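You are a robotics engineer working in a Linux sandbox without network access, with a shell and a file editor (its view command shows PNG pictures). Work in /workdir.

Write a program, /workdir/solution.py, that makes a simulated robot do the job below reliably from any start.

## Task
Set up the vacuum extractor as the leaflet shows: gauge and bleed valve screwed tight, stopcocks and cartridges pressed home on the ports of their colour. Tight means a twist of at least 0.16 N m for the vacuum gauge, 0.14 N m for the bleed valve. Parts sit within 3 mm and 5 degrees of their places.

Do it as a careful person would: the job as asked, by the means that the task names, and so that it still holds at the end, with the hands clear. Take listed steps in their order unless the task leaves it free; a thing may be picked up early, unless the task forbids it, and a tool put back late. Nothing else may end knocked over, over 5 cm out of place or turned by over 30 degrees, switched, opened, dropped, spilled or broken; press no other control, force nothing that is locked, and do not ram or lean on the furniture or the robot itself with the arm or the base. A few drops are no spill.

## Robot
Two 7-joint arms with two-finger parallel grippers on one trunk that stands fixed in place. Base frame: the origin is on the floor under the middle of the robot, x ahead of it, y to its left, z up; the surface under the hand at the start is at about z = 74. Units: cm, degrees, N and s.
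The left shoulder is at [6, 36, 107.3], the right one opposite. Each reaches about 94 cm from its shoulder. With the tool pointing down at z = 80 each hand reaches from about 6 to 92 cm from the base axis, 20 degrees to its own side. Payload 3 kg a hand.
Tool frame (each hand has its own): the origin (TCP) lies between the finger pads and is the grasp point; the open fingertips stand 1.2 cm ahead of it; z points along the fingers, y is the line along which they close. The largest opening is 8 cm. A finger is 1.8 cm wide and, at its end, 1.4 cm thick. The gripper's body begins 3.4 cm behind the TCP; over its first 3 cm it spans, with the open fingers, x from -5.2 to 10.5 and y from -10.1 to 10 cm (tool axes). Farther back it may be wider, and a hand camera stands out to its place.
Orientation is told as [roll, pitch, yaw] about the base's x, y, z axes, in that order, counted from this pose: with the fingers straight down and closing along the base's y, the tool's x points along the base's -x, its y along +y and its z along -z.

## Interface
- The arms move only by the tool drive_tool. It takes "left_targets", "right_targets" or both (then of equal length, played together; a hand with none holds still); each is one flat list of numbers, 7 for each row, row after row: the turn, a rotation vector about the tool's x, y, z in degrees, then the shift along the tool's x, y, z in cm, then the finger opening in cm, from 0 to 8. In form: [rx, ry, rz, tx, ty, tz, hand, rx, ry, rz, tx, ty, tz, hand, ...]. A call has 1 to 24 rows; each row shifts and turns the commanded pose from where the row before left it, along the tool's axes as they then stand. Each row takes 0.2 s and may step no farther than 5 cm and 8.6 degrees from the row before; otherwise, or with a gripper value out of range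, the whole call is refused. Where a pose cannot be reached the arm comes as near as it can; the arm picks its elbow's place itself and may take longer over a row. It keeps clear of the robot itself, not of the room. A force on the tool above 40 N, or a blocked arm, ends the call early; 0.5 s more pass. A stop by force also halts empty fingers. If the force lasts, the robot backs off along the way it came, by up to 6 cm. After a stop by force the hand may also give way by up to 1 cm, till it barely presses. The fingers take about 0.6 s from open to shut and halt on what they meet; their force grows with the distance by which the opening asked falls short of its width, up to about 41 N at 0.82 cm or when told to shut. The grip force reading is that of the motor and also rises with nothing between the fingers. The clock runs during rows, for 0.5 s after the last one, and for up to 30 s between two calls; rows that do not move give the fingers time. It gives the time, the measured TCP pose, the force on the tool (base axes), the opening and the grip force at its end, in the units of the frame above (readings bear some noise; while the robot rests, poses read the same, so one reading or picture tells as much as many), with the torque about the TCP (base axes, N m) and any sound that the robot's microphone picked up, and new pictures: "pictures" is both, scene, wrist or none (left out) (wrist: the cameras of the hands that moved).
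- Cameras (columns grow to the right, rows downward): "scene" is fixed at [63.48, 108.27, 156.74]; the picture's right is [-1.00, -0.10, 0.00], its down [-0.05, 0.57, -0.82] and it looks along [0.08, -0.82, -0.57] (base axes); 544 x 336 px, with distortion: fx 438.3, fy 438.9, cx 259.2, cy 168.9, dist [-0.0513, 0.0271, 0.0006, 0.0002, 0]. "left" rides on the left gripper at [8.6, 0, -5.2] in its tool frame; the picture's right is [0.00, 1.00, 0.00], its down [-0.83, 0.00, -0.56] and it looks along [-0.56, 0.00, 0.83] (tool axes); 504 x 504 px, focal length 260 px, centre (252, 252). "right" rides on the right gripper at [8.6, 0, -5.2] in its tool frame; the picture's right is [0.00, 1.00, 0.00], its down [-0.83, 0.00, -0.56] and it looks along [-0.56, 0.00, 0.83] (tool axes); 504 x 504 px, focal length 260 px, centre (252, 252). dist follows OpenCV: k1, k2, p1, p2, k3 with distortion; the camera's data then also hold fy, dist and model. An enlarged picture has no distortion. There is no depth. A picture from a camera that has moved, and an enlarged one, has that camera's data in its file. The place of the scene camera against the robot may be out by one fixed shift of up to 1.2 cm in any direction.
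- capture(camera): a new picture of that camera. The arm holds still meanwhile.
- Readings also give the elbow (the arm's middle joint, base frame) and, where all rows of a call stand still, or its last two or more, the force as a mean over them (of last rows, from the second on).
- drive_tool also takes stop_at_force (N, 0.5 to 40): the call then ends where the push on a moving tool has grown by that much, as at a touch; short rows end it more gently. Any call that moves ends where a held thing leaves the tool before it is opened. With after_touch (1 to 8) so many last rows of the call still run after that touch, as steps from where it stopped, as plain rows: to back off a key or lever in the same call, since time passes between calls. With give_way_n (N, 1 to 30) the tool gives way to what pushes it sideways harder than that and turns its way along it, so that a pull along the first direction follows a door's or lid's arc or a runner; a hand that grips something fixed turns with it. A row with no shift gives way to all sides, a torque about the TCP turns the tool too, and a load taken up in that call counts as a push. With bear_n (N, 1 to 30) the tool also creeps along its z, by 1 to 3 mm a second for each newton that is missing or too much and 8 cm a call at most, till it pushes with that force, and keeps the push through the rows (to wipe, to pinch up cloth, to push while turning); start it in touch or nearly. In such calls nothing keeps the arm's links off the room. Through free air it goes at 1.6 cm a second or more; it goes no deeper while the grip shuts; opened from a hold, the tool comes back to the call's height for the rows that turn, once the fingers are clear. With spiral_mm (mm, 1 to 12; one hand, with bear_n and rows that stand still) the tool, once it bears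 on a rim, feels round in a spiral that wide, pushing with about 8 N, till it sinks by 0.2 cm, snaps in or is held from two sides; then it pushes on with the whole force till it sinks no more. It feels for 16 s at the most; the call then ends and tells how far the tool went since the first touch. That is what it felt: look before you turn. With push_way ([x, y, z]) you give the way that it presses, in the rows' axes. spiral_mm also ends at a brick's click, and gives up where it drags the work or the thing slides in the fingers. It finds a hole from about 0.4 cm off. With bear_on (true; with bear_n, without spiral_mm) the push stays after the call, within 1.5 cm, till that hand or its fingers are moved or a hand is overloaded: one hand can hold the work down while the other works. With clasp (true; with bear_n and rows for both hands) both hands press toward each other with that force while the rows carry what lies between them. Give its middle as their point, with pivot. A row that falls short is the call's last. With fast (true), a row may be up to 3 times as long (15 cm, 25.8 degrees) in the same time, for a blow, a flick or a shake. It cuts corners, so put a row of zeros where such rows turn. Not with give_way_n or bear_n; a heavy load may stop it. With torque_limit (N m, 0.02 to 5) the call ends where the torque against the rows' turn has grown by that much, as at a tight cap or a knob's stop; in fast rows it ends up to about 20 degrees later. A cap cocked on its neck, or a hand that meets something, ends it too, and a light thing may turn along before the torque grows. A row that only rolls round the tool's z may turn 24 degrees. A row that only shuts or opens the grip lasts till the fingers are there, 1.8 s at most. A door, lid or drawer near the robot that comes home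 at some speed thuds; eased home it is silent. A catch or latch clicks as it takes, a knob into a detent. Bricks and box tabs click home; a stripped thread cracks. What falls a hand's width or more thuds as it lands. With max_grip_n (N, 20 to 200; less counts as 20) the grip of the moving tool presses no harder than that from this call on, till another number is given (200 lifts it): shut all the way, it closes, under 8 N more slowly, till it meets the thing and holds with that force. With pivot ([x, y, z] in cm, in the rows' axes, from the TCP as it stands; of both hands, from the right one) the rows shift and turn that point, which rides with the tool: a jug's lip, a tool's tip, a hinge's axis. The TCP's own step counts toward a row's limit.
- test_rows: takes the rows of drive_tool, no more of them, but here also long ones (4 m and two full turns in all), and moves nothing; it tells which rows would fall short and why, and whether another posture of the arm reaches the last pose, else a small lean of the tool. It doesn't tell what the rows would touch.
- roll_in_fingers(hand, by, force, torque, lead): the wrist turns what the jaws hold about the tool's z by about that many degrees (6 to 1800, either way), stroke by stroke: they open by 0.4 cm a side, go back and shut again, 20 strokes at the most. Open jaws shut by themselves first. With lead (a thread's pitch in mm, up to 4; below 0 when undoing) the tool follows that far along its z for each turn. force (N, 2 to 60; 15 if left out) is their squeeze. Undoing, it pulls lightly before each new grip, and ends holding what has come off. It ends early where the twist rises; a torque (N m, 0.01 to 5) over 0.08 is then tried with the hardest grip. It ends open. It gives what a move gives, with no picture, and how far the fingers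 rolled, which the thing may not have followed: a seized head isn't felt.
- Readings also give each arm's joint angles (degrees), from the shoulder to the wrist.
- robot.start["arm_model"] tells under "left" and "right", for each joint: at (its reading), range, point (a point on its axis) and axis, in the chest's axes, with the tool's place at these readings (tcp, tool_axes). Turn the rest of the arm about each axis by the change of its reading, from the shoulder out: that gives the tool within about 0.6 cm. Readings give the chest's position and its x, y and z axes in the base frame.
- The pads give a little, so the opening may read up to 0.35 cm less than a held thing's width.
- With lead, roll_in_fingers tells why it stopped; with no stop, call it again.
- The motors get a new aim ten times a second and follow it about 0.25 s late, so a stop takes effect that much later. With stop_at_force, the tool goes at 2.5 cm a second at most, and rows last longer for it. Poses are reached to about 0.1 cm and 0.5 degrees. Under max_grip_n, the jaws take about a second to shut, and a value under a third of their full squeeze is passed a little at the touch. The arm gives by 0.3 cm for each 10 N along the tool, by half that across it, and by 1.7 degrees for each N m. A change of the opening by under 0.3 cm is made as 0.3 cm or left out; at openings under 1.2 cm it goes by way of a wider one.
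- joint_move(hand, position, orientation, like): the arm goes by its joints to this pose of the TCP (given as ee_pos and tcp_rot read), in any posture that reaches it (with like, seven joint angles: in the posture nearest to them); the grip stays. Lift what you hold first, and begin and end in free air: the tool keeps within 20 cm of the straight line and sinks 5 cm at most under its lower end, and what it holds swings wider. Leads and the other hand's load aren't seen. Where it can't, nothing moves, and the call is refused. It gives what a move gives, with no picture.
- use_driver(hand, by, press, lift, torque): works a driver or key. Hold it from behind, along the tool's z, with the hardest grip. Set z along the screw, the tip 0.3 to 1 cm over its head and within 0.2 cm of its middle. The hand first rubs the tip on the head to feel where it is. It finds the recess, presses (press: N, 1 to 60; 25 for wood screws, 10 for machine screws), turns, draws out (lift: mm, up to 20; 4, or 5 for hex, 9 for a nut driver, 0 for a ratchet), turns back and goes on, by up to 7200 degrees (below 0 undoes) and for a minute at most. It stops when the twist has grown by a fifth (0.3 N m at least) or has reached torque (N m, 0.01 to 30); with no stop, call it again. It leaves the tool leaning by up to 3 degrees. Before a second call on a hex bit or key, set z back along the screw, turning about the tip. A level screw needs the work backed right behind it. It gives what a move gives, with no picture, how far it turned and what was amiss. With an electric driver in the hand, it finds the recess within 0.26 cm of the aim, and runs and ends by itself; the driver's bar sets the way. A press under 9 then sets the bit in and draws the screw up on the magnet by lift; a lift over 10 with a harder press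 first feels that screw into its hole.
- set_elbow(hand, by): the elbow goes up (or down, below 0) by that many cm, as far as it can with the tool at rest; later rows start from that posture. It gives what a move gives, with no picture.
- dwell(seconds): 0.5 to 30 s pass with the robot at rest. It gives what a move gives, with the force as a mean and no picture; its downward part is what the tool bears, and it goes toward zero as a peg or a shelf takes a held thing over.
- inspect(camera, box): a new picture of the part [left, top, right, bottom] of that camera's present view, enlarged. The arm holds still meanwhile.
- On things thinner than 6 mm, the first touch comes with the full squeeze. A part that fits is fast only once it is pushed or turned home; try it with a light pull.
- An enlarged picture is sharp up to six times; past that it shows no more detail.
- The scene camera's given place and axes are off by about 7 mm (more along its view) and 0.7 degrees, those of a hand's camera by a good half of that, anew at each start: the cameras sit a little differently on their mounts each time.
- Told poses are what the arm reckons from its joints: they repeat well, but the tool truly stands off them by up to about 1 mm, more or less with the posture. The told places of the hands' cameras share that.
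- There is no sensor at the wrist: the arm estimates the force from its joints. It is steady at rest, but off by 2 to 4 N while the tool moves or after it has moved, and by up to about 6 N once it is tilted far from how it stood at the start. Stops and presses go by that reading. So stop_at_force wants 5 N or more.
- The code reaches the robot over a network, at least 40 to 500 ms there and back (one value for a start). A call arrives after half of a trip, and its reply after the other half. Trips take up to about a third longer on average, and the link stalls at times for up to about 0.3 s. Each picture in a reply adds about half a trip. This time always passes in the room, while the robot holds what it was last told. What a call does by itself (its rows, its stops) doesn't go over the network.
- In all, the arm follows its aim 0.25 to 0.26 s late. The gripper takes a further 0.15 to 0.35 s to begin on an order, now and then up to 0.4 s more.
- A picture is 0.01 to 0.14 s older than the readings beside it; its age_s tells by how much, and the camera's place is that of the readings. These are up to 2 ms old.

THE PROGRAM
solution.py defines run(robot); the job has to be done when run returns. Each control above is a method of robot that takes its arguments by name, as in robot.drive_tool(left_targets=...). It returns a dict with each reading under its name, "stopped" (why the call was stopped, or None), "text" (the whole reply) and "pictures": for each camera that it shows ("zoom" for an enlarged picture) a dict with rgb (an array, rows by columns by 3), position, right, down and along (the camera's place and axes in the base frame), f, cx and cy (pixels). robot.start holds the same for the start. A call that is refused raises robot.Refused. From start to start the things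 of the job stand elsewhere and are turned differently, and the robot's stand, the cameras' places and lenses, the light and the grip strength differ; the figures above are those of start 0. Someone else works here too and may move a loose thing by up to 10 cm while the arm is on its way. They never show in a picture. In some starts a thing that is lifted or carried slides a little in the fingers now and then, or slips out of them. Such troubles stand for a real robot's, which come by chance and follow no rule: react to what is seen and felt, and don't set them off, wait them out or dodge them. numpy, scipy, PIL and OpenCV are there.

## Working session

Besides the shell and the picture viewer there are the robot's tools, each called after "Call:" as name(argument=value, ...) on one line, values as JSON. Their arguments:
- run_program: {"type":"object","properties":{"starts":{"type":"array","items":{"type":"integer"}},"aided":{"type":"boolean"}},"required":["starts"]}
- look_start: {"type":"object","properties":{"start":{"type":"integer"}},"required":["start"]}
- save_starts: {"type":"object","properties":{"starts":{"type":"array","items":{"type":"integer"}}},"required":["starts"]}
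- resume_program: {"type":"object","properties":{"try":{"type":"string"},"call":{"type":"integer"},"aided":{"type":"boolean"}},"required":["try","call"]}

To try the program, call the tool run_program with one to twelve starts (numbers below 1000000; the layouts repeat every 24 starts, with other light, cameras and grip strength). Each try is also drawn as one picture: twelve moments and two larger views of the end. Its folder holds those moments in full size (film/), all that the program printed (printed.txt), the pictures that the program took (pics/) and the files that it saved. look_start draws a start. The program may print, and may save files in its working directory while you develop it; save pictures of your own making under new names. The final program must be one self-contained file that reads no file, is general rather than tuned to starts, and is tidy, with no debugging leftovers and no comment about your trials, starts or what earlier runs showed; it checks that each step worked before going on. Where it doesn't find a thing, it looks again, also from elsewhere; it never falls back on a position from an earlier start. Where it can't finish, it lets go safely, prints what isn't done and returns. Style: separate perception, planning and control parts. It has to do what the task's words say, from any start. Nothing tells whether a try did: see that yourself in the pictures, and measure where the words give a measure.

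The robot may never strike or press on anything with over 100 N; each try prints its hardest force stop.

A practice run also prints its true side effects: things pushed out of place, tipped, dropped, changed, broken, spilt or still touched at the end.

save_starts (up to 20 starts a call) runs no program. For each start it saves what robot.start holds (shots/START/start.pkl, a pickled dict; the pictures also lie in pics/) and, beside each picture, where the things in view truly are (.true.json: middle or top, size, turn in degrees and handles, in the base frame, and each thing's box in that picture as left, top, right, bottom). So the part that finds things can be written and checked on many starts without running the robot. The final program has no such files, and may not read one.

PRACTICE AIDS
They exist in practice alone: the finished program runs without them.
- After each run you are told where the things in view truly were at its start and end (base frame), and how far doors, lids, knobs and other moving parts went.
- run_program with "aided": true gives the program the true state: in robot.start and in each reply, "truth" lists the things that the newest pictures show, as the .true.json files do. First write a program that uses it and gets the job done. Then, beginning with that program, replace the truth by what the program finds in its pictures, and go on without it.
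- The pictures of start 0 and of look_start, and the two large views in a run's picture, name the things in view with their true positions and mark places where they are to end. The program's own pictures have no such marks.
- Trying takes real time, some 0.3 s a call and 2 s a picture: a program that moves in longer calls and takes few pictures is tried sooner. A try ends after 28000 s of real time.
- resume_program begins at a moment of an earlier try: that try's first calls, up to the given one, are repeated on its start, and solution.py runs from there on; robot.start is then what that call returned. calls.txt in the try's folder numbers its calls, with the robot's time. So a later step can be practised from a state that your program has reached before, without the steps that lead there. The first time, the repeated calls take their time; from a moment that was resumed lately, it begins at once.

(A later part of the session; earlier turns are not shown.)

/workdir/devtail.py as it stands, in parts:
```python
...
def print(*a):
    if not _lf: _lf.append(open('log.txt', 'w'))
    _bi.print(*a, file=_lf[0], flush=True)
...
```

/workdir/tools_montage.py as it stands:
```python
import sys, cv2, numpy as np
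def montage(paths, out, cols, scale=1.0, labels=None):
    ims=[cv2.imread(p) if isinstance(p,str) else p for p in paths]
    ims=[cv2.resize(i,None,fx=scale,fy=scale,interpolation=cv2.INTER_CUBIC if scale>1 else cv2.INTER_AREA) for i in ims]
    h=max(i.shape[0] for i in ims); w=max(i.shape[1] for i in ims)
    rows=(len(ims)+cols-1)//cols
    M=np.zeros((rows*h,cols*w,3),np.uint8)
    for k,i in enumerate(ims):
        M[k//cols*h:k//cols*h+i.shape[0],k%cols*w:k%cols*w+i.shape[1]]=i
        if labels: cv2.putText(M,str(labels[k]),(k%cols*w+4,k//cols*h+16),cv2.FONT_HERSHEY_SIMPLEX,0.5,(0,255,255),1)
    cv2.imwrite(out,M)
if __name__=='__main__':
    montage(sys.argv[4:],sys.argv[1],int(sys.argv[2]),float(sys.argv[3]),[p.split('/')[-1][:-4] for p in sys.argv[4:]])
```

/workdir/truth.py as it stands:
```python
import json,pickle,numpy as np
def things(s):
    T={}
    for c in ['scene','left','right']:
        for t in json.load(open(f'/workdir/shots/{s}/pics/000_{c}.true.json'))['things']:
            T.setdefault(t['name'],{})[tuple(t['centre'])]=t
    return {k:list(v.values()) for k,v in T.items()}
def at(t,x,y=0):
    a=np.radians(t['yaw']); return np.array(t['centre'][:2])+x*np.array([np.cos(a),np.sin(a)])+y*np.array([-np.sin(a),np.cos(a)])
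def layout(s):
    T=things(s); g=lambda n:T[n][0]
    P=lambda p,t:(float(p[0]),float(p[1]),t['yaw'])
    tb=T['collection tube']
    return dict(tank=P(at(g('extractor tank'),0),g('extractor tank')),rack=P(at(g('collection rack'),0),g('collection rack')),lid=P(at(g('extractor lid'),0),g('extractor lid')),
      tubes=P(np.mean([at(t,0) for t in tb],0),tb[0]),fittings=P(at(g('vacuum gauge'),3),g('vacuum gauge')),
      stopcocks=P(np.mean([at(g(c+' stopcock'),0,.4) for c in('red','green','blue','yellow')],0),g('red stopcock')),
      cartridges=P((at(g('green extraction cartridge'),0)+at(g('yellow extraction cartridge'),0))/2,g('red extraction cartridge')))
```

```bash
cd /workdir && cat src/2_perception.py
```

```text
# ======================================================================
# Perception
# ======================================================================

class View:
    """A picture with its camera, and the things known to stand in the way."""

    def __init__(self, picture, correction, screens=()):
        self.rgb = picture["rgb"]
        self.smooth = cv2.GaussianBlur(self.rgb.astype(np.float32), (0, 0), 0.8)
        self.told = camera_pose(picture)
        self.pose = self.told @ correction
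        self.focal = picture["f"]
        self.centre = np.array([picture["cx"], picture["cy"]]) - 0.5
        self.size = np.array(self.rgb.shape[1::-1])
        self.screens = list(screens)
        self.fields = {}

    @property
    def eye(self):
        return self.pose[:3, 3]

    def project(self, points):
        local = (points - self.eye) @ self.pose[:3, :3]
        return self.centre + self.focal * local[..., :2] / np.maximum(local[..., 2:], 0.1)

    def normals(self, points, tangents):
        along = self.project(points + 0.01 * tangents) - self.project(points)
        along /= np.linalg.norm(along, axis=-1, keepdims=True) + 1e-12
        return np.stack([-along[..., 1], along[..., 0]], -1)

    def scale(self, point):
        """Pixels per cm at a point."""
        return self.focal / max(1.0, (point - self.eye) @ self.pose[:3, 2])

    def shows(self, points):
        pixels = self.project(points)
        return ((pixels > 3) & (pixels < self.size - 4)).all(1) & ~hidden(points, self.eye, self.screens)

    def edges(self, shape, pose):
        """The edge points of a shape that show in this picture, with their tangents."""
        points, tangents = shape.edges(apply(inv(pose), self.eye))
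        points, tangents = apply(pose, points), tangents @ pose[:3, :3].T
        shown = self.shows(points)
        return points[shown], tangents[shown]

    def field(self, blur=0.0):
        """Edge directions as doubled angles; the length saturates at 1 with the contrast."""
        if not self.fields:
            gx, gy = (cv2.Sobel(self.smooth, cv2.CV_32F, *order, scale=1 / 8) for order in ((1, 0), (0, 1)))
            field = np.dstack([(gx * gx - gy * gy).sum(2), (2 * gx * gy).sum(2)])
            power = np.linalg.norm(field, axis=2, keepdims=True)
            self.fields[0] = field / (power + max(6.0, 10 * float(np.median(power))))
        blur = round(2 * blur) / 2
        if blur not in self.fields:
            self.fields[blur] = cv2.GaussianBlur(self.fields[0], (0, 0), blur)
        return self.fields[blur]

    def colours(self, points):
        """The colours at those of the points that show."""
        pixels = np.rint(self.project(points[self.shows(points)])).astype(int)
        return self.smooth[pixels[:, 1], pixels[:, 0]]


def hidden(points, eye, screens, margin=0.04):
    """Which of the points lie behind one of the screens, given as (shape, pose)."""
    behind = np.zeros(len(points), bool)
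    for shape, pose in screens:
        back = inv(pose)
        behind |= shape.hides(apply(back, points), apply(back, eye), margin)
    return behind


def screens_of(things):
    return [(thing.shape, thing.pose) for thing in things]


def camera_pose(picture):
    pose = frame(*picture["position"])
    axes = np.column_stack([picture["right"], picture["down"], picture["along"]])
    pose[:3, :3] = Rotation.from_matrix(axes).as_matrix()
    return pose


def sweep(view, shape, pose, shifts, blur, most=160):
    """How well the picture's edges agree with the shape, for each shift of its pose."""
    points, tangents = view.edges(shape, pose)
    if len(points) < 8:
        return np.zeros(len(shifts))
    some = np.unique(np.linspace(0, len(points) - 1, most).astype(int))
    points, tangents = points[some], tangents[some]
    axes = view.pose[:3, :3]
    local, offsets = np.float32((points - view.eye) @ axes), np.float32(shifts @ axes)
    zoom = np.float32(view.focal) / np.maximum(offsets[:, 2:] + local[:, 2], np.float32(0.1))
    u, v = ((offsets[:, k:k + 1] + local[:, k]) * zoom + np.float32(view.centre[k]) for k in (0, 1))
    seen = cv2.remap(view.field(blur), u, v, cv2.INTER_LINEAR).reshape(len(shifts), -1)
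    return seen @ np.float32(doubled(view.normals(points, tangents))).ravel() / len(points)


def doubled(directions):
    return np.c_[directions[:, 0] ** 2 - directions[:, 1] ** 2, 2 * directions.prod(1)]


def candidates(views, shape, poses, spans, steps, count=1, axes=np.eye(3), alike=10):
    """Those of the poses, each shifted along the axes within the spans, that agree best with the pictures.

    Of neighbours that differ by less than the angle alike, only the best is given.
    """
    steps = np.broadcast_to(steps, len(spans))
    ranges = (np.arange(-limit, limit + 1) for limit in np.rint(spans / steps))
    grid = np.stack(np.meshgrid(*ranges), -1).reshape(-1, len(spans))
    shifts = grid * steps @ axes[:len(spans)]
    blurs = [0.45 * steps[0] * view.scale(apply(poses[0], shape.points.mean(0))) for view in views]
    scores = np.array([sum(sweep(view, shape, pose, shifts, blur) for view, blur in zip(views, blurs))
                       for pose in poses])
    turns = Rotation.from_matrix(np.array(poses)[:, :3, :3])
    found = []
    for _ in range(count):
        row, column = np.unravel_index(scores.argmax(), scores.shape)
        found.append(moved(poses[row], shifts[column]))
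        similar = np.degrees((turns[row].inv() * turns).magnitude()) <= alike
        scores[np.ix_(similar, np.linalg.norm(grid - grid[column], axis=1) < 2.5 + alike // 30)] = -np.inf
    return found


def spun(pose, angles):
    """The pose turned about the upright through its origin, by each of the angles."""
    return [frame(*pose[:3, 3], angle) @ frame(*-pose[:3, 3]) @ pose for angle in angles]


def tipped(pose, height, tilts, step, spins=(0,)):
    """The pose tipped to all sides by each tilt, about the point of its axis at that height, and spun."""
    pivot = frame(0, 0, height)
    return [pose @ pivot @ turn(tilt * np.cos(side), tilt * np.sin(side), 0) @ turn(0, 0, spin) @ inv(pivot)
            for tilt in tilts for spin in spins
            for side in np.linspace(0, 2 * np.pi, max(1, round(360 * np.sin(np.radians(tilt)) / step)), False)]


def edge_offsets(view, pixels, normals, reach):
    """Where the picture's edge lies along each normal (pixels), and its contrast."""
    steps = np.arange(-reach - 1, reach + 1.01, 0.5)
    profile = 0
    for side in (-2, 0, 2):
        spots = pixels[:, None] + steps[:, None] * normals[:, None] + side * (normals[:, None, ::-1] * (-1, 1))
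        profile = profile + cv2.remap(view.smooth, spots.astype(np.float32), None, cv2.INTER_CUBIC,
                                      borderMode=cv2.BORDER_REPLICATE) / 3
    slope = np.linalg.norm(profile[:, 2:] - profile[:, :-2], axis=2)
    before, middle, after, steps = slope[:, :-2], slope[:, 1:-1], slope[:, 2:], steps[2:-2]
    merit = np.where((middle >= before) & (middle > after), middle, 0) * np.exp(-(steps / reach) ** 2)
    best = (np.arange(len(pixels)), merit.argmax(1))
    bend = np.minimum(before[best] - 2 * middle[best] + after[best], -1e-6)
    offsets = steps[best[1]] + np.clip(0.25 * (before[best] - after[best]) / bend, -0.5, 0.5)
    return offsets, np.where(merit[best] > 0, middle[best], 0)


def edge_equations(view, shape, pose, reach, frames):
    """Weighted linear equations for the small motions, in the frames, that lay the shape on the picture."""
    points, tangents = view.edges(shape, pose)
    if len(points) == 0:
        return np.zeros((0, 6 * len(frames))), np.zeros(0)
    normals = view.normals(points, tangents)
    offsets, contrast = edge_offsets(view, view.project(points), normals, reach)
    weight = np.sqrt(np.clip((contrast - 1.5) / 8, 0, 1) / (1 + (offsets / max(0.6, reach / 4)) ** 2))
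    local = (points - view.eye) @ view.pose[:3, :3]
    pull = np.c_[normals, -(normals * local[:, :2]).sum(1) / local[:, 2]] * (view.focal / local[:, 2:])
    pull = pull @ view.pose[:3, :3].T
    columns = []
    for about in frames:
        columns += [pull @ about[:3, :3], np.cross(points - about[:3, 3], pull) @ about[:3, :3] * np.pi / 180]
    weight /= EDGE_NOISE
    return np.hstack(columns) * weight[:, None], offsets * weight


def twist(motion):
    return frame(*motion[:3]) @ turn(*motion[3:])


# The error of one edge point in pixels, allowing for neighbours that err alike.
EDGE_NOISE = 2.5
# How far a pose is trusted: along x, y, z and about x, y, z.
STANDING = (3, 3, 0.06, 0.1, 0.1, 20)
LOOSE = (3, 3, 3, 30, 30, 30)


def fit(views, shape, guess, trust, slack=0.25, about=None):
    """The pose that lays the shape's edges on the pictures', from a guess that is off by up to the slack."""
    about = upright(guess) if about is None else about
    prior = np.diag(1 / np.array(trust, float))
    motion, pose = np.zeros(6), guess
    for share in (1, 1, 0.6, 0.6, 0.3, 0.3, 0.15, 0.1, 0, 0):
        blocks = [edge_equations(view, shape, pose, max(2.5, share * slack * view.scale(pose[:3, 3])),
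                                 [about @ frame(*motion[:3])]) for view in views]
        matrix = np.vstack([block[0] for block in blocks] + [prior])
        wanted = np.concatenate([block[1] for block in blocks] + [-prior @ motion])
        motion = motion + np.linalg.lstsq(matrix, wanted, rcond=None)[0]
        pose = about @ twist(motion) @ inv(about) @ guess
    return pose


def edge_marks(views, shape, pose):
    """For each edge point of the shape that shows, how well its picture bears it out: 1 at best."""
    marks = [np.zeros(0)]
    for view in views:
        points, tangents = view.edges(shape, pose)
        if len(points):
            seen = cv2.remap(view.field(), np.float32(view.project(points))[None], None, cv2.INTER_LINEAR)[0]
            marks.append((seen * doubled(view.normals(points, tangents))).sum(1))
    return np.concatenate(marks)


def agreement(views, shape, pose):
    """The share, roughly, of the shape's edges that the pictures bear out."""
    marks = edge_marks(views, shape, pose)
    return float(marks.sum() / max(len(marks), 30))


def lever_spin(views, shape, pose):
    """The angle by which the pictures clearly show a part's lever to be turned from the pose."""
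    def evidence(spin):
        turned = pose @ turn(0, 0, spin)
        if apply(turned, shape.lever)[2] < BENCH - 0.05:
            return -np.inf
        return (edge_marks(views, shape, turned) - 0.3).sum() + 2.5 * (spin == 0)

    return max(range(0, 360, 4), key=evidence)


def standing(pose):
    return frame(*pose[:2, 3], BENCH, yaw_of(pose))


def best_fit(views, shape, guesses, trust, slack, about=None):
    """The agreement and the pose of the best fit; the first guess has the benefit of the doubt."""
    poses = [fit(views, shape, guess, trust, slack, about) for guess in guesses]
    marks = [agreement(views, shape, pose) for pose in poses]
    pose = poses[np.argmax(np.add(marks, 0.05 * (np.arange(len(marks)) == 0)))]
    if shape.lever and (spin := lever_spin(views, shape, pose)):
        pose = fit(views, shape, pose @ turn(0, 0, spin), trust, slack / 3, about)
    return agreement(views, shape, pose), pose


def fit_standing(view, shape, pose):
    """Agreement and pose of a thing that stands on the bench within about 2 cm of a pose."""
    pose = standing(pose)
    rough = candidates([view], shape, spun(pose, range(-5, 6)), (2, 2), 0.2)[0]
    return best_fit([view], shape, [pose, rough], STANDING, 0.25)


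def fit_held(view, shape, pose, tool):
    """Agreement and pose of a part that may have slid and swung between the pads."""
    axes = (tool @ turn(0, -55, 0))[:3, [0, 2, 1]].T
    rocked = [tool @ turn(angle, 0, 0) @ inv(tool) @ pose for angle in (0, -1, 1, -2, 2)]
    swung = [tool @ turn(0, angle, 0) @ inv(tool) @ pose for angle in np.arange(-15, 15.1, 1.5)]
    near = candidates([view], shape, rocked, (0.25, 0.2, 0.2), (0.05, 0.2, 0.04), 2, axes)
    far = candidates([view], shape, swung, (1.4, 1.4, 0.15), (0.08, 0.2, 0.05), 8, axes)
    return best_fit([view], shape, [*near, pose, *far], (0.3, 0.08, 0.3, 1, 3, 1.5), 0.15, tool)


def search_bench(view, shape, middle, spans):
    """Where on the bench a thing that faces the robot shows best: (agreement, pose), the best first."""
    found = []
    for rough in candidates([view], shape, spun(frame(*middle, BENCH), range(-170, -9, 4)), spans, 0.55, 12):
        near = candidates([view], shape, spun(rough, np.arange(-4, 4.1, 1.33)), (0.6, 0.6), 0.15)
        found.append(best_fit([view], shape, near, (3, 3, 0.2, 0.2, 0.2, 20), 0.3))
    return sorted(found, key=first, reverse=True)


def calibrate(groups, shape, poses):
    """The correction of a hand camera's mount, from groups of views of one standing thing.

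    The views of a group differ only by a turn of the wrist. The poses are the thing's as each
    view shows it by the told mount. Gives the correction and the thing's pose.
    """
    views = [view for group in groups for view in group]
    seen = [inv(view.told) @ pose for view, pose in zip(views, poses)]
    corners = np.array(list(itertools.product((-8, 8), (-3, 3), (0, 6))), float)
    start = frame(*np.mean([pose[:2, 3] for pose in poses], 0), BENCH, yaw_of(poses[0]))
    trust = np.r_[[0.6] * 3, [0.6] * 3, 5, 5, 0.01, 0.1, 0.1, 20, ([0.04] * 3 + [0.06] * 3) * len(groups)]
    values = np.zeros(len(trust))
    for reach in (None, None, 8, 5, 4, 3, 2.5, 2.5, 2.5):
        correction, pose = twist(values[:6]), start @ twist(values[6:12])
        matrix, wanted = [np.diag(1 / trust)], [-values / trust]
        for index, group in enumerate(groups):
            columns = np.r_[:12, 12 + 6 * index:18 + 6 * index]
            there = pose @ twist(values[columns[12:]])
            for view in group:
                view.pose = view.told @ correction
                frames = [view.pose, there, there]
                if reach is None:
                    shown = apply(view.pose @ seen[views.index(view)], corners)
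                    block, error = point_equations(apply(there, corners), shown, frames)
                else:
                    block, error = edge_equations(view, shape, there, reach, frames)
                rows = np.zeros((len(error), len(values)))
                rows[:, columns] = block * np.repeat([-1, 1, 1], 6)
                matrix.append(rows)
                wanted.append(error)
        values = values + np.linalg.lstsq(np.vstack(matrix), np.concatenate(wanted), rcond=None)[0]
    return twist(values[:6]), start @ twist(values[6:12])


def point_equations(points, targets, frames):
    """Linear equations for the small motions, in the frames, that bring points onto targets."""
    pull, spots = np.tile(np.eye(3), (len(points), 1)) / 0.15, np.repeat(points, 3, 0)
    columns = []
    for about in frames:
        columns += [pull @ about[:3, :3], np.cross(spots - about[:3, 3], pull) @ about[:3, :3] * np.pi / 180]
    return np.hstack(columns), (targets - points).ravel() / 0.15


HUES = {"red": 2, "yellow": 46, "green": 145, "blue": 225}


def hue_masks(rgb):
    """For each strong colour, the pixels that have it."""
    hue, saturation, value = cv2.split(cv2.cvtColor(np.float32(rgb) / 255, cv2.COLOR_RGB2HSV))
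    return {name: (saturation > 0.36) & (value > 0.1) & (np.abs(wrap(hue - own)) < 25) for name, own in HUES.items()}


def colour_name(colours):
    """The name of the strong colour that most of the samples have, or None."""
    if len(colours) == 0:
        return None
    votes = {name: mask.mean() for name, mask in hue_masks(colours[None]).items()}
    name = max(votes, key=votes.get)
    return name if votes[name] > 0.4 else None


def ring_colour(view, pose, x, z, radius):
    return colour_name(view.colours(apply(pose, Shape().ring(x, 0, z, radius).points)))


# For each small part: the height of its most telling patch, that patch's tones beside the part's colour,
# and the tilts in which the part comes to rest on the bench.
TELLTALE = {"tube": (8.15, ("white",), (0, 90, 180)), "gauge": (2.4, ("white", "yellow"), (50, 90, 180)),
            "valve": (2.6, ("black",), (69, 180)), "stopcock": (2.3, (), (90, 180)),
            "cartridge": (5.7, (), (87, 180))}


# The height and the radius of the ring on which a part shows its colour; the gauge's stem is of yellow brass.
COLOURED = {"stopcock": (3.1, 0.5), "cartridge": (5.7, 0.7), "gauge": (0.9, 0.4)}


def part_colour(view, part, pose):
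    return ring_colour(view, pose, 0, *COLOURED[part.kind])


def colour_fits(views, part, pose):
    """Tells that no picture shows another colour there than the part's own, if it has one."""
    return part.colour is None or all(part_colour(view, part, pose) in (None, part.colour) for view in views)


def telltales(view, part, things, count):
    """Points where the picture has a lost part's tones and no known thing accounts for them; the likeliest first."""
    x, y = np.meshgrid(np.arange(FRONT + 1, BACK + 2, 0.25), np.arange(-60, 60, 0.25))
    points = np.dstack([x, y, np.full(x.shape, BENCH + 1)])
    pixels = np.float32(view.project(points))
    rgb = cv2.remap(view.smooth, pixels, None, cv2.INTER_LINEAR, borderMode=cv2.BORDER_REPLICATE)
    grey = rgb.mean(2)
    around = cv2.medianBlur(np.uint8(grey), 61) + 1.0
    patch, ground = (cv2.morphologyEx(grey, cv2.MORPH_OPEN, np.ones((size, size), np.uint8)) for size in (4, 17))
    masks = {**hue_masks(rgb), "black": grey < 0.55 * around,
             "white": np.clip(3 * (patch / np.maximum(ground, around) - 1.08), 0, 1)}
    weight = np.max([masks[tone] for tone in TELLTALE[part.kind][1] or (part.colour,)], axis=0).astype(np.float32)
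    weight *= ((pixels > 0) & (pixels < view.size - 1)).all(2)
    marked = weight > 0
    supports = [thing for thing in things if thing.kind in (*STOCK, "lid")]
    blind = view.screens[:1] + screens_of(thing for thing in things if thing not in supports)
    weight[marked] *= np.where(hidden(points[marked], view.eye, screens_of(supports), 0.2), 0.2, 1)
    weight[marked] *= ~hidden(points[marked], view.eye, blind, 0.35)
    distance = np.hypot(x - part.pose[0, 3], y - part.pose[1, 3])
    weight = cv2.GaussianBlur(weight, (0, 0), 2.5) / (1 + (distance / 25) ** 2)
    found = []
    while len(found) < count and weight.max() > 0.025:
        best = points[np.unravel_index(weight.argmax(), weight.shape)]
        weight[np.linalg.norm(points - best, axis=2) < 3.5] = 0
        ray = np.linspace(best, view.eye, 60)
        found.append(ray[np.argmin(hidden(ray, view.eye, screens_of(supports), 0.0))])
    return found


def refine(views, shape, guesses, height, spins=(0,), axes=np.eye(3)):
    """Agreement and pose of the fit from each rough guess at a thing that may lie in any way."""
    for guess in guesses:
        near = candidates(views, shape, tipped(guess, height, (0, 4, 8), 4, spins), (0.2, 0.2, 0.4), (0.1, 0.1, 0.2),
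                          1, axes)
        yield best_fit(views, shape, near, LOOSE, 0.25, guess @ frame(0, 0, height))


def fit_fallen(views, part, point, eye):
    """Agreements and poses of a small part whose telling patch lies on the line from the point to the eye."""
    height, _, rests = TELLTALE[part.kind]
    ray = (eye - point) / np.linalg.norm(eye - point)
    axes = Rotation.align_vectors([ray], [(0, 0, 1)])[0].as_matrix().T
    skin, span = part.shape.skin(), 2 if part.kind == "gauge" else 1
    spins = (0, 90, 180, 270) if part.shape.lever else (0,)
    guesses = []
    for tilts, step, depth, count in ((rests, 6, 0, 3), (range(0, 181, 15), 15, part.shape.height / 3, 6)):
        poses = tipped(frame(*point) @ frame(0, 0, -height), height, tilts, step, spins)
        poses = [moved(pose, ray * (depth + (point[2] - 1 - apply(pose, skin)[:, 2].min()) / ray[2])) for pose in poses]
        guesses += candidates(views, part.shape, poses, (span, span, depth + 0.3), (0.2, 0.2, 0.3), count, axes, 20)
    return refine(views, part.shape, guesses, height, axes=axes)


# The angles by which the long parts may come to rest rolled about their length.
ROLLS = {"lid": (0, 20, -20), "rack": (0, 20, -20, 45, -45, 75, -75, 106, -106)}


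def fit_askew(views, shape, guesses):
    """Agreements and poses of a long part that lies within about 1 cm and 10 degrees of one of the guesses."""
    middle = shape.height / 2
    near = [candidates(views, shape, tipped(guess, middle, (0, 5, 10), 5, (-4, 0, 4)), (0.8, 0.8, 1.2), 0.4)[0]
            for guess in guesses]
    return sorted(refine(views, shape, near, middle, (0, -2, 2)), key=first, reverse=True)


def search_askew(views, part):
    """Agreements and poses of a long part that has come down near its last place, perhaps on top of something."""
    shape, skin, guesses = part.shape, part.shape.skin(1.0), []
    for roll in ROLLS[part.kind]:
        poses = [upright(part.pose) @ turn(0, 0, yaw) @ turn(0, pitch, 0) @ turn(roll, 0, 0) @ frame(z=-shape.height / 2)
                 for yaw in range(-88, 89, 8) for pitch in (0, 10, -10, 20, -20, 32, -32)]
        poses = [raised(pose, BENCH + 6 - apply(pose, skin)[:, 2].min()) for pose in poses]
        guesses += candidates(views, shape, poses, (14, 14, 6), 1.2, 3, alike=25)
    return fit_askew(views, shape, guesses)


def fit_perched(views, part, spot):
    """Agreement and pose of a part that stands at a spot, however it is turned there."""
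    rough = candidates(views, part.shape, [spot], (0.3, 0.3, 0.8), 0.1, 2)
    return best_fit(views, part.shape, [spot, *rough], (0.3, 0.3, 0.4, 2, 2, 10), 0.2)
```

```bash
cd /workdir && cat t_mc.py | head -70; python -c "
from dev import *
for s in range(24):
    L=layout(s); print(s, {k:tuple(round(x) for x in v) for k,v in L.items()})
" | sed "s/'//g" | cut -c1-220
```

```text
from dev import *
import sys, collections
from multiprocessing import Pool
names=dict(rack='rack',lid='lid',tubes='tube holder',fittings='fitting holder',stopcocks='stopcock holder',cartridges='cartridge holder',tank='tank')
KINDS=sys.argv[1].split(','); N=int(sys.argv[2])
try: TANKS=pickle.load(open('tmp/tanks.pkl','rb'))
except Exception: TANKS={}
def rest(kind,rng):
    tilt=dict(tube=90,gauge=rng.choice([50,90,180]),valve=rng.choice([69,69,180]),stopcock=90,cartridge=87)[kind]
    spin=rng.choice([20,160]) if kind=='stopcock' else 0
    P=turn(0,0,rng.uniform(0,360))@turn(0,tilt,0)@turn(0,0,spin)
    if kind=='stopcock' and apply(P,(0,-1.2,2))[2]>0: P=P@turn(0,0,2*(180-spin) if spin>90 else -2*spin)
    return P
def one(s):
    rng=np.random.default_rng(s)
    B={names[k]:Thing(names[k],frame(v[0],v[1],74,v[2])) for k,v in layout(s).items()}
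    for n,st in STOCK.items():
        for k,a in st: Thing(k,B[n].pose@frame(*a),B[n])
    roots=list(B.values()); tank=B['tank']; rack,lid=B['rack'],B['lid']
    everything=[t for r in roots for t in r.family]
    allt=lambda p:[t for t in everything if t not in p.family]
    out=[]; places=[]
    def draw():
        P=TANKS[s][len(places)] if s in TANKS else plan_tank(tank,allt(tank)); tank.pose=P; places.append(P)
    def trial(p,seat):
        P0,home=p.pose,p.carrier; p.put(P0,None); T=allt(p); skin=p.shape.skin()
        for _ in range(N):
            while True:
                way=(seat.pose-P0)[:2,3]; way/=np.linalg.norm(way)
                P=rest(p.kind,rng); mid=P0[:2,3]+way*rng.choice([0,0,rng.uniform(0,9)])+rng.normal(0,4,2)
                P=moved(P,np.r_[mid-apply(P,(0,0,p.shape.height/2))[:2],BENCH-apply(P,skin)[:,2].min()])
                if clearance(apply(raised(P,.2),skin),T)>0.05 and apply(P,skin)[:,0].max()<BACK: break
            p.pose=P; res=''; near=min((clearance(apply(raised(P,.0),skin)+(0,0,0),[t],9) if 0 else t.shape.distance(apply(inv(t.pose)@P,skin)),t.kind) for t in T)
            for k in range(3):
                try: side,tool,o=plan_rescue(p,free_slots(p),T)
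                except Trouble: res+='X'; break
                g=inv(tool)@p.pose
                c,slot=plan_stand(p.kind,g,free_slots(p),side,T)
                if slot is not None: res+='S%d'%round(np.degrees(np.arcsin(np.clip(tool[2,0],-1,1)))); break
                try: p.pose=plan_lay(p.kind,g,side,T)@g; res+='L'
                except Trouble: res+='N'; break
                Q=p.pose; Q=frame(*Q[:3,3],bearing(Q[:,2]))@turn(0,dict(gauge=50,valve=69,cartridge=87).get(p.kind,90),0)@turn(0,0,-20); p.pose=raised(Q,BENCH-apply(Q,skin)[:,2].min())
            out.append((p.kind,res,s,pl(P),'%.1f %s'%near,P,[(t.kind,t.pose) for t in T]))
        p.put(P0,home)
    pl=lambda p:'(%.1f %.1f dir %.0f tilt %.0f)'%(*p[:2,3],bearing(p[:,2]),tilt_of(p))
    def do(p,seat,car):
        seat=Seat(car,seat,*ENTRY[p.kind])
        if p.kind in KINDS: trial(p,seat)
        p.put(seat.pose,car)
    draw(); do(rack,frame(0,0,1),tank)
    for p,x in zip(list(B['tube holder'].load),sorted(PORTS,key=abs)): do(p,frame(x,0,.4),rack)
    draw(); do(lid,frame(0,0,9.3),tank)
    for p in list(B['fitting holder'].load): do(p,frame(BOSSES[p.kind],0,4.15),lid)
    L=list(B['stopcock holder'].load)
    for i,x in zip((1,3,0,2),PORTS): do(L[i],frame(x,0,3.65),lid)
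    L=list(B['cartridge holder'].load)
    for i,x in zip((2,0,3,1),PORTS): do(L[i],frame(x,0,6.25),lid)
    return out,places
with Pool(2) as P: R=P.map(one,range(24),1)
pickle.dump({s:r[1] for s,r in enumerate(R)},open('tmp/tanks.pkl','wb'))
R=[x for r in R for x in r[0]]; pickle.dump(R,open('tmp/mc.pkl','wb'))
for k in KINDS:
    print(k,collections.Counter(r[1] for r in R if r[0]==k).most_common())
    for r in [r for r in R if r[0]==k and 'S' not in r[1]][:int(sys.argv[3]) if len(sys.argv)>3 else 10]: print('   ',*r[1:5])
0 {tank: (71, 3, -91), rack: (59, 30, -90), lid: (63, -29, -83), tubes: (82, 28, -120), fittings: (70, 33, -78), stopcocks: (75, -25, -90), cartridges: (84, -21, -80)}
1 {tank: (79, 7, -98), rack: (61, 24, -87), lid: (58, -19, -89), tubes: (85, 34, -58), fittings: (69, 23, -95), stopcocks: (72, -15, -66), cartridges: (84, -22, -81)}
2 {tank: (76, 5, -115), rack: (60, 34, -76), lid: (64, -24, -94), tubes: (82, 34, -75), fittings: (70, 25, -86), stopcocks: (75, -18, -93), cartridges: (85, -19, -68)}
3 {tank: (75, 7, -58), rack: (62, 39, -92), lid: (59, -21, -94), tubes: (84, 33, -95), fittings: (72, 29, -68), stopcocks: (74, -15, -102), cartridges: (82, -20, -82)}
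4 {tank: (78, 3, -73), rack: (59, 29, -85), lid: (59, -26, -85), tubes: (84, 29, -95), fittings: (70, 32, -107), stopcocks: (71, -26, -90), cartridges: (83, -26, -63)}
5 {tank: (76, 5, -62), rack: (60, 26, -89), lid: (64, -24, -82), tubes: (81, 31, -82), fittings: (74, 34, -97), stopcocks: (76, -20, -99), cartridges: (85, -18, -100)}
6 {tank: (76, 7, -103), rack: (59, 33, -84), lid: (59, -22, -93), tubes: (85, 36, -95), fittings: (72, 26, -92), stopcocks: (75, -25, -86), cartridges: (86, -19, -107)}
7 {tank: (70, 6, -66), rack: (66, 33, -90), lid: (60, -24, -94), tubes: (86, 27, -93), fittings: (76, 28, -63), stopcocks: (74, -21, -64), cartridges: (82, -22, -91)}
8 {tank: (77, 2, -73), rack: (60, 36, -99), lid: (63, -28, -98), tubes: (84, 35, -98), fittings: (72, 33, -65), stopcocks: (74, -25, -85), cartridges: (83, -22, -69)}
9 {tank: (72, 8, -118), rack: (59, 35, -90), lid: (58, -25, -92), tubes: (81, 38, -105), fittings: (68, 31, -99), stopcocks: (72, -20, -93), cartridges: (81, -16, -72)}
10 {tank: (78, 6, -74), rack: (58, 34, -92), lid: (59, -12, -88), tubes: (83, 36, -112), fittings: (69, 32, -111), stopcocks: (72, -18, -70), cartridges: (84, -25, -69)}
11 {tank: (80, 5, -71), rack: (60, 37, -88), lid: (61, -13, -78), tubes: (80, 36, -79), fittings: (69, 27, -101), stopcocks: (71, -23, -95), cartridges: (84, -19, -102)}
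12 {tank: (78, 9, -98), rack: (64, 30, -95), lid: (59, -24, -96), tubes: (87, 33, -103), fittings: (77, 33, -91), stopcocks: (70, -22, -94), cartridges: (82, -19, -70)}
13 {tank: (77, 3, -74), rack: (60, 35, -83), lid: (62, -13, -91), tubes: (84, 26, -120), fittings: (71, 23, -115), stopcocks: (70, -23, -88), cartridges: (83, -21, -124)}
14 {tank: (78, 3, -109), rack: (66, 32, -100), lid: (58, -22, -90), tubes: (86, 31, -88), fittings: (78, 23, -113), stopcocks: (66, -18, -92), cartridges: (81, -24, -86)}
15 {tank: (71, 5, -106), rack: (59, 32, -87), lid: (62, -26, -96), tubes: (84, 32, -87), fittings: (69, 33, -82), stopcocks: (76, -23, -80), cartridges: (87, -20, -117)}
16 {tank: (73, 10, -88), rack: (59, 34, -93), lid: (62, -29, -76), tubes: (84, 27, -88), fittings: (70, 33, -107), stopcocks: (74, -16, -100), cartridges: (88, -22, -57)}
17 {tank: (75, 6, -109), rack: (62, 35, -97), lid: (60, -26, -88), tubes: (81, 32, -103), fittings: (72, 26, -95), stopcocks: (74, -19, -94), cartridges: (82, -24, -86)}
18 {tank: (77, 3, -70), rack: (60, 28, -79), lid: (62, -26, -90), tubes: (84, 27, -85), fittings: (75, 31, -113), stopcocks: (73, -24, -59), cartridges: (86, -21, -98)}
19 {tank: (72, 5, -86), rack: (60, 30, -92), lid: (63, -28, -101), tubes: (81, 32, -93), fittings: (71, 30, -80), stopcocks: (73, -22, -91), cartridges: (82, -16, -81)}
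20 {tank: (78, 7, -118), rack: (58, 34, -91), lid: (60, -16, -86), tubes: (87, 34, -99), fittings: (75, 30, -71), stopcocks: (71, -24, -88), cartridges: (79, -26, -97)}
21 {tank: (71, 9, -86), rack: (60, 32, -88), lid: (59, -25, -89), tubes: (85, 36, -54), fittings: (71, 30, -107), stopcocks: (68, -18, -88), cartridges: (86, -16, -117)}
22 {tank: (76, 5, -68), rack: (58, 30, -90), lid: (59, -21, -95), tubes: (84, 33, -91), fittings: (72, 35, -63), stopcocks: (76, -25, -60), cartridges: (87, -21, -98)}
23 {tank: (79, 5, -63), rack: (60, 37, -98), lid: (62, -27, -79), tubes: (83, 37, -75), fittings: (71, 27, -74), stopcocks: (74, -22, -79), cartridges: (86, -22, -113)}
```

```bash
cd /workdir && grep -l "has been moved" runs/*/log.txt runs/*/printed.txt 2>/dev/null; for r in runs/*start125 runs/*start48 runs/*start38; do echo == $r; grep -n -E "^==|moved|did not close|not in its place" $r/log.txt $r/printed.txt 2>/dev/null | cut -c1-140 | head -12; done; grep -c "grasp tank" runs/03[0-2]*/log.txt | awk -F: '{print $2}' | sort | uniq -c
```

```text
runs/022_start38/log.txt
runs/023_start48/log.txt
runs/020_start32/printed.txt
== runs/031_start125
runs/031_start125/log.txt:12:== tank call 28 t 71 real 101 cpu 20
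runs/031_start125/log.txt:15:the fingers did not close on the tank as they should
runs/031_start125/log.txt:20:== tank call 49 t 115 real 151 cpu 31
runs/031_start125/log.txt:21:== lid call 49 t 115 real 155 cpu 33
runs/031_start125/log.txt:28:== find lid call 64 t 150 real 185 cpu 34
runs/031_start125/log.txt:41:== gauge call 93 t 258 real 771 cpu 136
runs/031_start125/log.txt:47:== find gauge call 108 t 287 real 799 cpu 138
runs/031_start125/log.txt:64:== valve call 134 t 433 real 961 cpu 144
runs/031_start125/log.txt:71:== find valve call 149 t 460 real 986 cpu 146
runs/031_start125/log.txt:86:== find valve call 178 t 533 real 1132 cpu 169
runs/031_start125/log.txt:127:== end call 298 t 958 real 1778 cpu 301
== runs/023_start48
runs/023_start48/log.txt:11:== tank call 28 t 70 real 103 cpu 18
runs/023_start48/log.txt:18:the tank has been moved
runs/023_start48/log.txt:24:== rack call 54 t 120 real 154 cpu 24
runs/023_start48/log.txt:32:== tube call 73 t 159 real 195 cpu 27
runs/023_start48/log.txt:42:== tube call 90 t 189 real 229 cpu 31
runs/023_start48/log.txt:52:== tube call 107 t 216 real 260 cpu 34
runs/023_start48/log.txt:62:== tube call 124 t 243 real 289 cpu 37
runs/023_start48/log.txt:72:== tank call 141 t 270 real 323 cpu 40
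runs/023_start48/log.txt:73:== lid call 141 t 270 real 325 cpu 42
runs/023_start48/log.txt:82:== gauge call 161 t 311 real 375 cpu 45
runs/023_start48/log.txt:94:== valve call 180 t 452 real 537 cpu 48
runs/023_start48/log.txt:107:== red stopcock call 201 t 570 real 662 cpu 52
== runs/020_start38
runs/020_start38/printed.txt:11:== tank call 28 t 72 real 122 cpu 21
runs/020_start38/printed.txt:14:== rack call 40 t 96 real 166 cpu 25
runs/020_start38/printed.txt:22:== tube call 57 t 128 real 204 cpu 28
runs/020_start38/printed.txt:32:== recover tube call 73 t 152 real 239 cpu 31
runs/020_start38/printed.txt:40:== tube call 84 t 180 real 283 cpu 32
runs/020_start38/printed.txt:49:== tube call 101 t 207 real 319 cpu 35
runs/020_start38/printed.txt:59:== recover tube call 117 t 231 real 353 cpu 37
runs/020_start38/printed.txt:68:== recover tube call 126 t 257 real 403 cpu 39
runs/020_start38/printed.txt:75:== tube call 135 t 269 real 423 cpu 41
runs/020_start38/printed.txt:84:== tank call 152 t 295 real 456 cpu 44
runs/020_start38/printed.txt:85:== lid call 152 t 295 real 457 cpu 45
runs/020_start38/printed.txt:94:== recover lid call 168 t 325 real 490 cpu 48
== runs/022_start38
runs/022_start38/log.txt:11:== tank call 28 t 72 real 92 cpu 22
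runs/022_start38/log.txt:14:== rack call 40 t 96 real 119 cpu 26
runs/022_start38/log.txt:37:== tank call 140 t 267 real 290 cpu 37
runs/022_start38/log.txt:38:== lid call 140 t 267 real 291 cpu 38
runs/022_start38/log.txt:52:the fitting holder has been moved
     29 1
      1 10
      2 2
```

```bash
cd /workdir && grep -n -B6 -A3 "has been moved" runs/020_start32/printed.txt runs/022_start38/log.txt | cut -c1-200; sed -n 11,24p runs/023_start48/log.txt | cut -c1-160; sed -n 12,20p runs/031_start125/log.txt | cut -c1-160; ls runs/032_start133; grep -c "grasp tank" runs/03[0-2]*/log.txt | grep -c ":0"
```

```text
runs/020_start32/printed.txt-147-== yellow cartridge call 289 t 748 real 1017 cpu 68
runs/020_start32/printed.txt-148-  [93] locate cartridge holder 0.69 (83.00 -22.18 73.96 | yaw -69.30 tilt 0.04) change [ 0.01  0.01 -0.04] rot [-0.01  0.    0.03]
runs/020_start32/printed.txt-149-  [94] measure yellow cartridge 0.83 (85.38 -28.49 74.50 | yaw -69.29 tilt 0.13) change [-0.01  0.    0.01] rot [ 0.02 -0.09  0.  ]
runs/020_start32/printed.txt-150-  [95] locate tank 0.28 (68.88 2.06 74.00 | yaw -89.69 tilt 0.05) change [0. 0. 0.] rot [ 0. -0.  0.]
runs/020_start32/printed.txt-151-  [96] search 0.40 (68.96 1.86 74.09 | yaw -90.17 tilt 0.06) next 0.24
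runs/020_start32/printed.txt-152-  [97] search 0.52 (68.96 2.15 74.04 | yaw -90.10 tilt 0.09) next 0.32
runs/020_start32/printed.txt:153:the tank has been moved
runs/020_start32/printed.txt-154-  [98] locate tank 0.28 (68.96 2.15 74.00 | yaw -90.10 tilt 0.00) change [0. 0. 0.] rot [0. 0. 0.]
runs/020_start32/printed.txt-155-  [99] search 0.40 (69.01 1.92 74.17 | yaw -90.60 tilt 0.09) next 0.24
runs/020_start32/printed.txt-156-  [100] search 0.51 (69.01 2.15 74.05 | yaw -90.22 tilt 0.08) next 0.36
runs/020_start32/printed.txt:157:the tank has been moved
runs/020_start32/printed.txt-158-  [101] locate tank 0.28 (69.01 2.15 74.00 | yaw -90.22 tilt 0.00) change [0. 0. 0.] rot [0. 0. 0.]
runs/020_start32/printed.txt-159-  [102] search 0.40 (68.97 1.81 74.10 | yaw -90.00 tilt 0.03) next 0.24
runs/020_start32/printed.txt-160-  [103] search 0.48 (68.99 2.16 74.01 | yaw -90.01 tilt 0.08) next 0.32
runs/020_start32/printed.txt:161:the tank has been moved
runs/020_start32/printed.txt-162-  [104] locate tank 0.29 (68.99 2.16 74.00 | yaw -90.01 tilt 0.00) change [0. 0. 0.] rot [0. 0. 0.]
runs/020_start32/printed.txt-163-  [105] search 0.41 (68.96 1.90 74.14 | yaw -89.96 tilt 0.05) next 0.24
runs/020_start32/printed.txt-164-  [106] search 0.50 (69.00 2.16 73.97 | yaw -90.05 tilt 0.08) next 0.34
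runs/020_start32/printed.txt:165:the tank has been moved
runs/020_start32/printed.txt-166-  [107] locate tank 0.31 (69.00 2.16 74.00 | yaw -90.05 tilt 0.00) change [0. 0. 0.] rot [0. 0. 0.]
runs/020_start32/printed.txt-167-  [108] search 0.41 (69.02 1.95 74.25 | yaw -90.97 tilt 0.09) next 0.24
runs/020_start32/printed.txt-168-  [109] search 0.50 (69.02 2.17 74.02 | yaw -90.15 tilt 0.08) next 0.33
runs/020_start32/printed.txt:169:the tank has been moved
runs/020_start32/printed.txt-170-  [110] locate tank 0.25 (69.02 2.17 74.00 | yaw -90.15 tilt 0.00) change [0. 0. 0.] rot [ 0.  0. -0.]
runs/020_start32/printed.txt-171-  [111] search 0.38 (68.97 1.81 74.14 | yaw -90.11 tilt 0.05) next 0.23
runs/020_start32/printed.txt-172-  [112] search 0.50 (69.02 2.19 73.98 | yaw -89.93 tilt 0.09) next 0.35
runs/020_start32/printed.txt:173:the tank has been moved
runs/020_start32/printed.txt-174-  [113] locate tank 0.27 (69.02 2.19 74.00 | yaw -89.93 tilt 0.00) change [0. 0. 0.] rot [ 0.  0. -0.]
runs/020_start32/printed.txt-175-  [114] search 0.41 (68.98 1.94 74.08 | yaw -90.10 tilt 0.06) next 0.24
runs/020_start32/printed.txt-176-  [115] search 0.49 (69.02 2.17 74.02 | yaw -90.15 tilt 0.07) next 0.31
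runs/020_start32/printed.txt:177:the tank has been moved
runs/020_start32/printed.txt-178-  [116] locate tank 0.28 (69.02 2.17 74.00 | yaw -90.15 tilt 0.00) change [0. 0. 0.] rot [ 0.  0. -0.]
runs/020_start32/printed.txt-179-  [117] search 0.39 (68.94 1.81 74.20 | yaw -89.89 tilt 0.06) next 0.22
runs/020_start32/printed.txt-180-  [118] search 0.49 (69.01 2.15 74.00 | yaw -90.06 tilt 0.08) next 0.32
runs/020_start32/printed.txt:181:the tank has been moved
runs/020_start32/printed.txt-182-y", line 1412, in run
runs/020_start32/printed.txt-183-    for name, step in J.steps: step()
runs/020_start32/printed.txt-184-                               ~~~~^^
--
runs/022_start38/log.txt-46-  [44] measure gauge 0.80 (79.10 25.76 74.63 | yaw -113.54 tilt 0.06) change [ 0.02 -0.03  0.01] rot [ 0.04  0.02 -0.  ]
runs/022_start38/log.txt-47-    drive {}  call 170 t 326.2 [73.73, 21.1, 90.2] [0.2, 0.0, -61.9] F [-0.1, 0.5, -0.2] Tz 0.05 o 4.99 0.1  thudthudthudthud
runs/022_start38/log.txt-48-    drive {}  call 171 t 329.4 [70.1, 21.13, 109.04] [-0.2, 15.0, -0.1] F [0.9, 0.7, 1.3] Tz -0.12 o 4.99 0.1  thudthudthudthudthud
runs/022_start38/log.txt-49-DROP gauge k 4 at [74. 21. 90.] ('vacuum gauge', [-34.8, 25.4, 2.0], 26.0, 90)
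runs/022_start38/log.txt-50-  [47] locate fitting holder 0.34 (77.93 23.02 74.01 | yaw -113.53 tilt 0.04) change [0. 0. 0.] rot [0. 0. 0.]
runs/022_start38/log.txt-51-  [48] search 0.59 (67.24 10.28 74.01 | yaw -120.45 tilt 0.00) next 0.59
runs/022_start38/log.txt:52:the fitting holder has been moved
runs/022_start38/log.txt-53-no room or reach to take the valve to its place
runs/022_start38/log.txt-54-no room or reach to take the valve to its place
runs/022_start38/log.txt-55-  [49] locate stopcock holder 0.82 (66.16 -18.45 74.00 | yaw -92.17 tilt 0.03) change [ 0.05 -0.01  0.  ] rot [ 0.02 -0.    0.15]
== tank call 28 t 70 real 103 cpu 18
  [8] locate tank 0.76 (70.52 3.26 73.97 | yaw -90.53 tilt 0.05) change [-0.01 -0.08 -0.02] rot [-0.04 -0.03 -0.13] 
    grasp tank o 0.61 call 33
    !short 0.42 cm 1.1 deg [65.1  2.  85.4] [  0.   0.   0. -90.] margin 12.5 time: 85.5 left_ee_pos: [65.05, 1.74, 85.73] left_tcp_rot: [0.4, 1.1, -90.4] left_
    !short 0.84 cm 1.4 deg [65.1  2.  93.9] [  0.   0.   0. -90.] margin 12.1 time: 92.1 left_ee_pos: [65.03, 2.58, 93.28] left_tcp_rot: [0.6, -0.2, -88.8] left
  [9] locate tank 0.24 (69.07 2.08 73.99 | yaw -89.98 tilt 0.04) change [-0.08  0.07  0.  ] rot [0.04 0.01 0.02] 
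  [10] search 0.55 (69.17 10.24 73.89 | yaw -90.93 tilt 0.02) next 0.27
the tank has been moved
  [11] locate tank 0.79 (69.02 10.33 73.98 | yaw -90.85 tilt 0.06) change [-0.09 -0.15 -0.02] rot [0.05 0.01 0.09] 
    grasp tank o 0.61 call 47
    !short 0.62 cm 1.1 deg [65.1 10.4 85.8] [  0.  -0.   0. -91.] margin 16.2 time: 109.6 left_ee_pos: [65.07, 10.46, 85.18] left_tcp_rot: [-1.1, 0.3, -90.8] le
    !short 0.44 cm 1.1 deg [63.1  4.  85.8] [  0.   0.   0. -90.] margin 15.1 time: 112.4 left_ee_pos: [63.11, 3.93, 86.25] left_tcp_rot: [1.0, 0.1, -90.2] left
  [12] locate tank 0.79 (66.82 3.98 73.99 | yaw -89.76 tilt 0.04) change [ 0.02 -0.18 -0.01] rot [0.04 0.01 0.24] 
== rack call 54 t 120 real 154 cpu 24
== tank call 28 t 71 real 101 cpu 20
  [8] locate tank 0.72 (75.76 5.03 74.01 | yaw -62.25 tilt 0.04) change [0.   0.04 0.01] rot [ 0.03  0.01 -0.19] 
    grasp tank o 0.0 call 33
the fingers did not close on the tank as they should
  [9] search 0.54 (82.42 5.05 73.95 | yaw -69.22 tilt 0.04) next 0.20
  [10] locate tank 0.74 (82.38 5.08 73.99 | yaw -69.17 tilt 0.03) change [-0.04 -0.03 -0.01] rot [0.01 0.03 0.06] 
    grasp tank o 0.59 call 42
  [11] locate tank 0.82 (66.04 3.95 74.00 | yaw -110.04 tilt 0.05) change [0.03 0.06 0.  ] rot [ 0.05  0.   -0.04] 
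== tank call 49 t 115 real 151 cpu 31
calls.txt
film
film.png
log.pkl
log.txt
pics
printed.txt
solution.py
states.pkl
0
```

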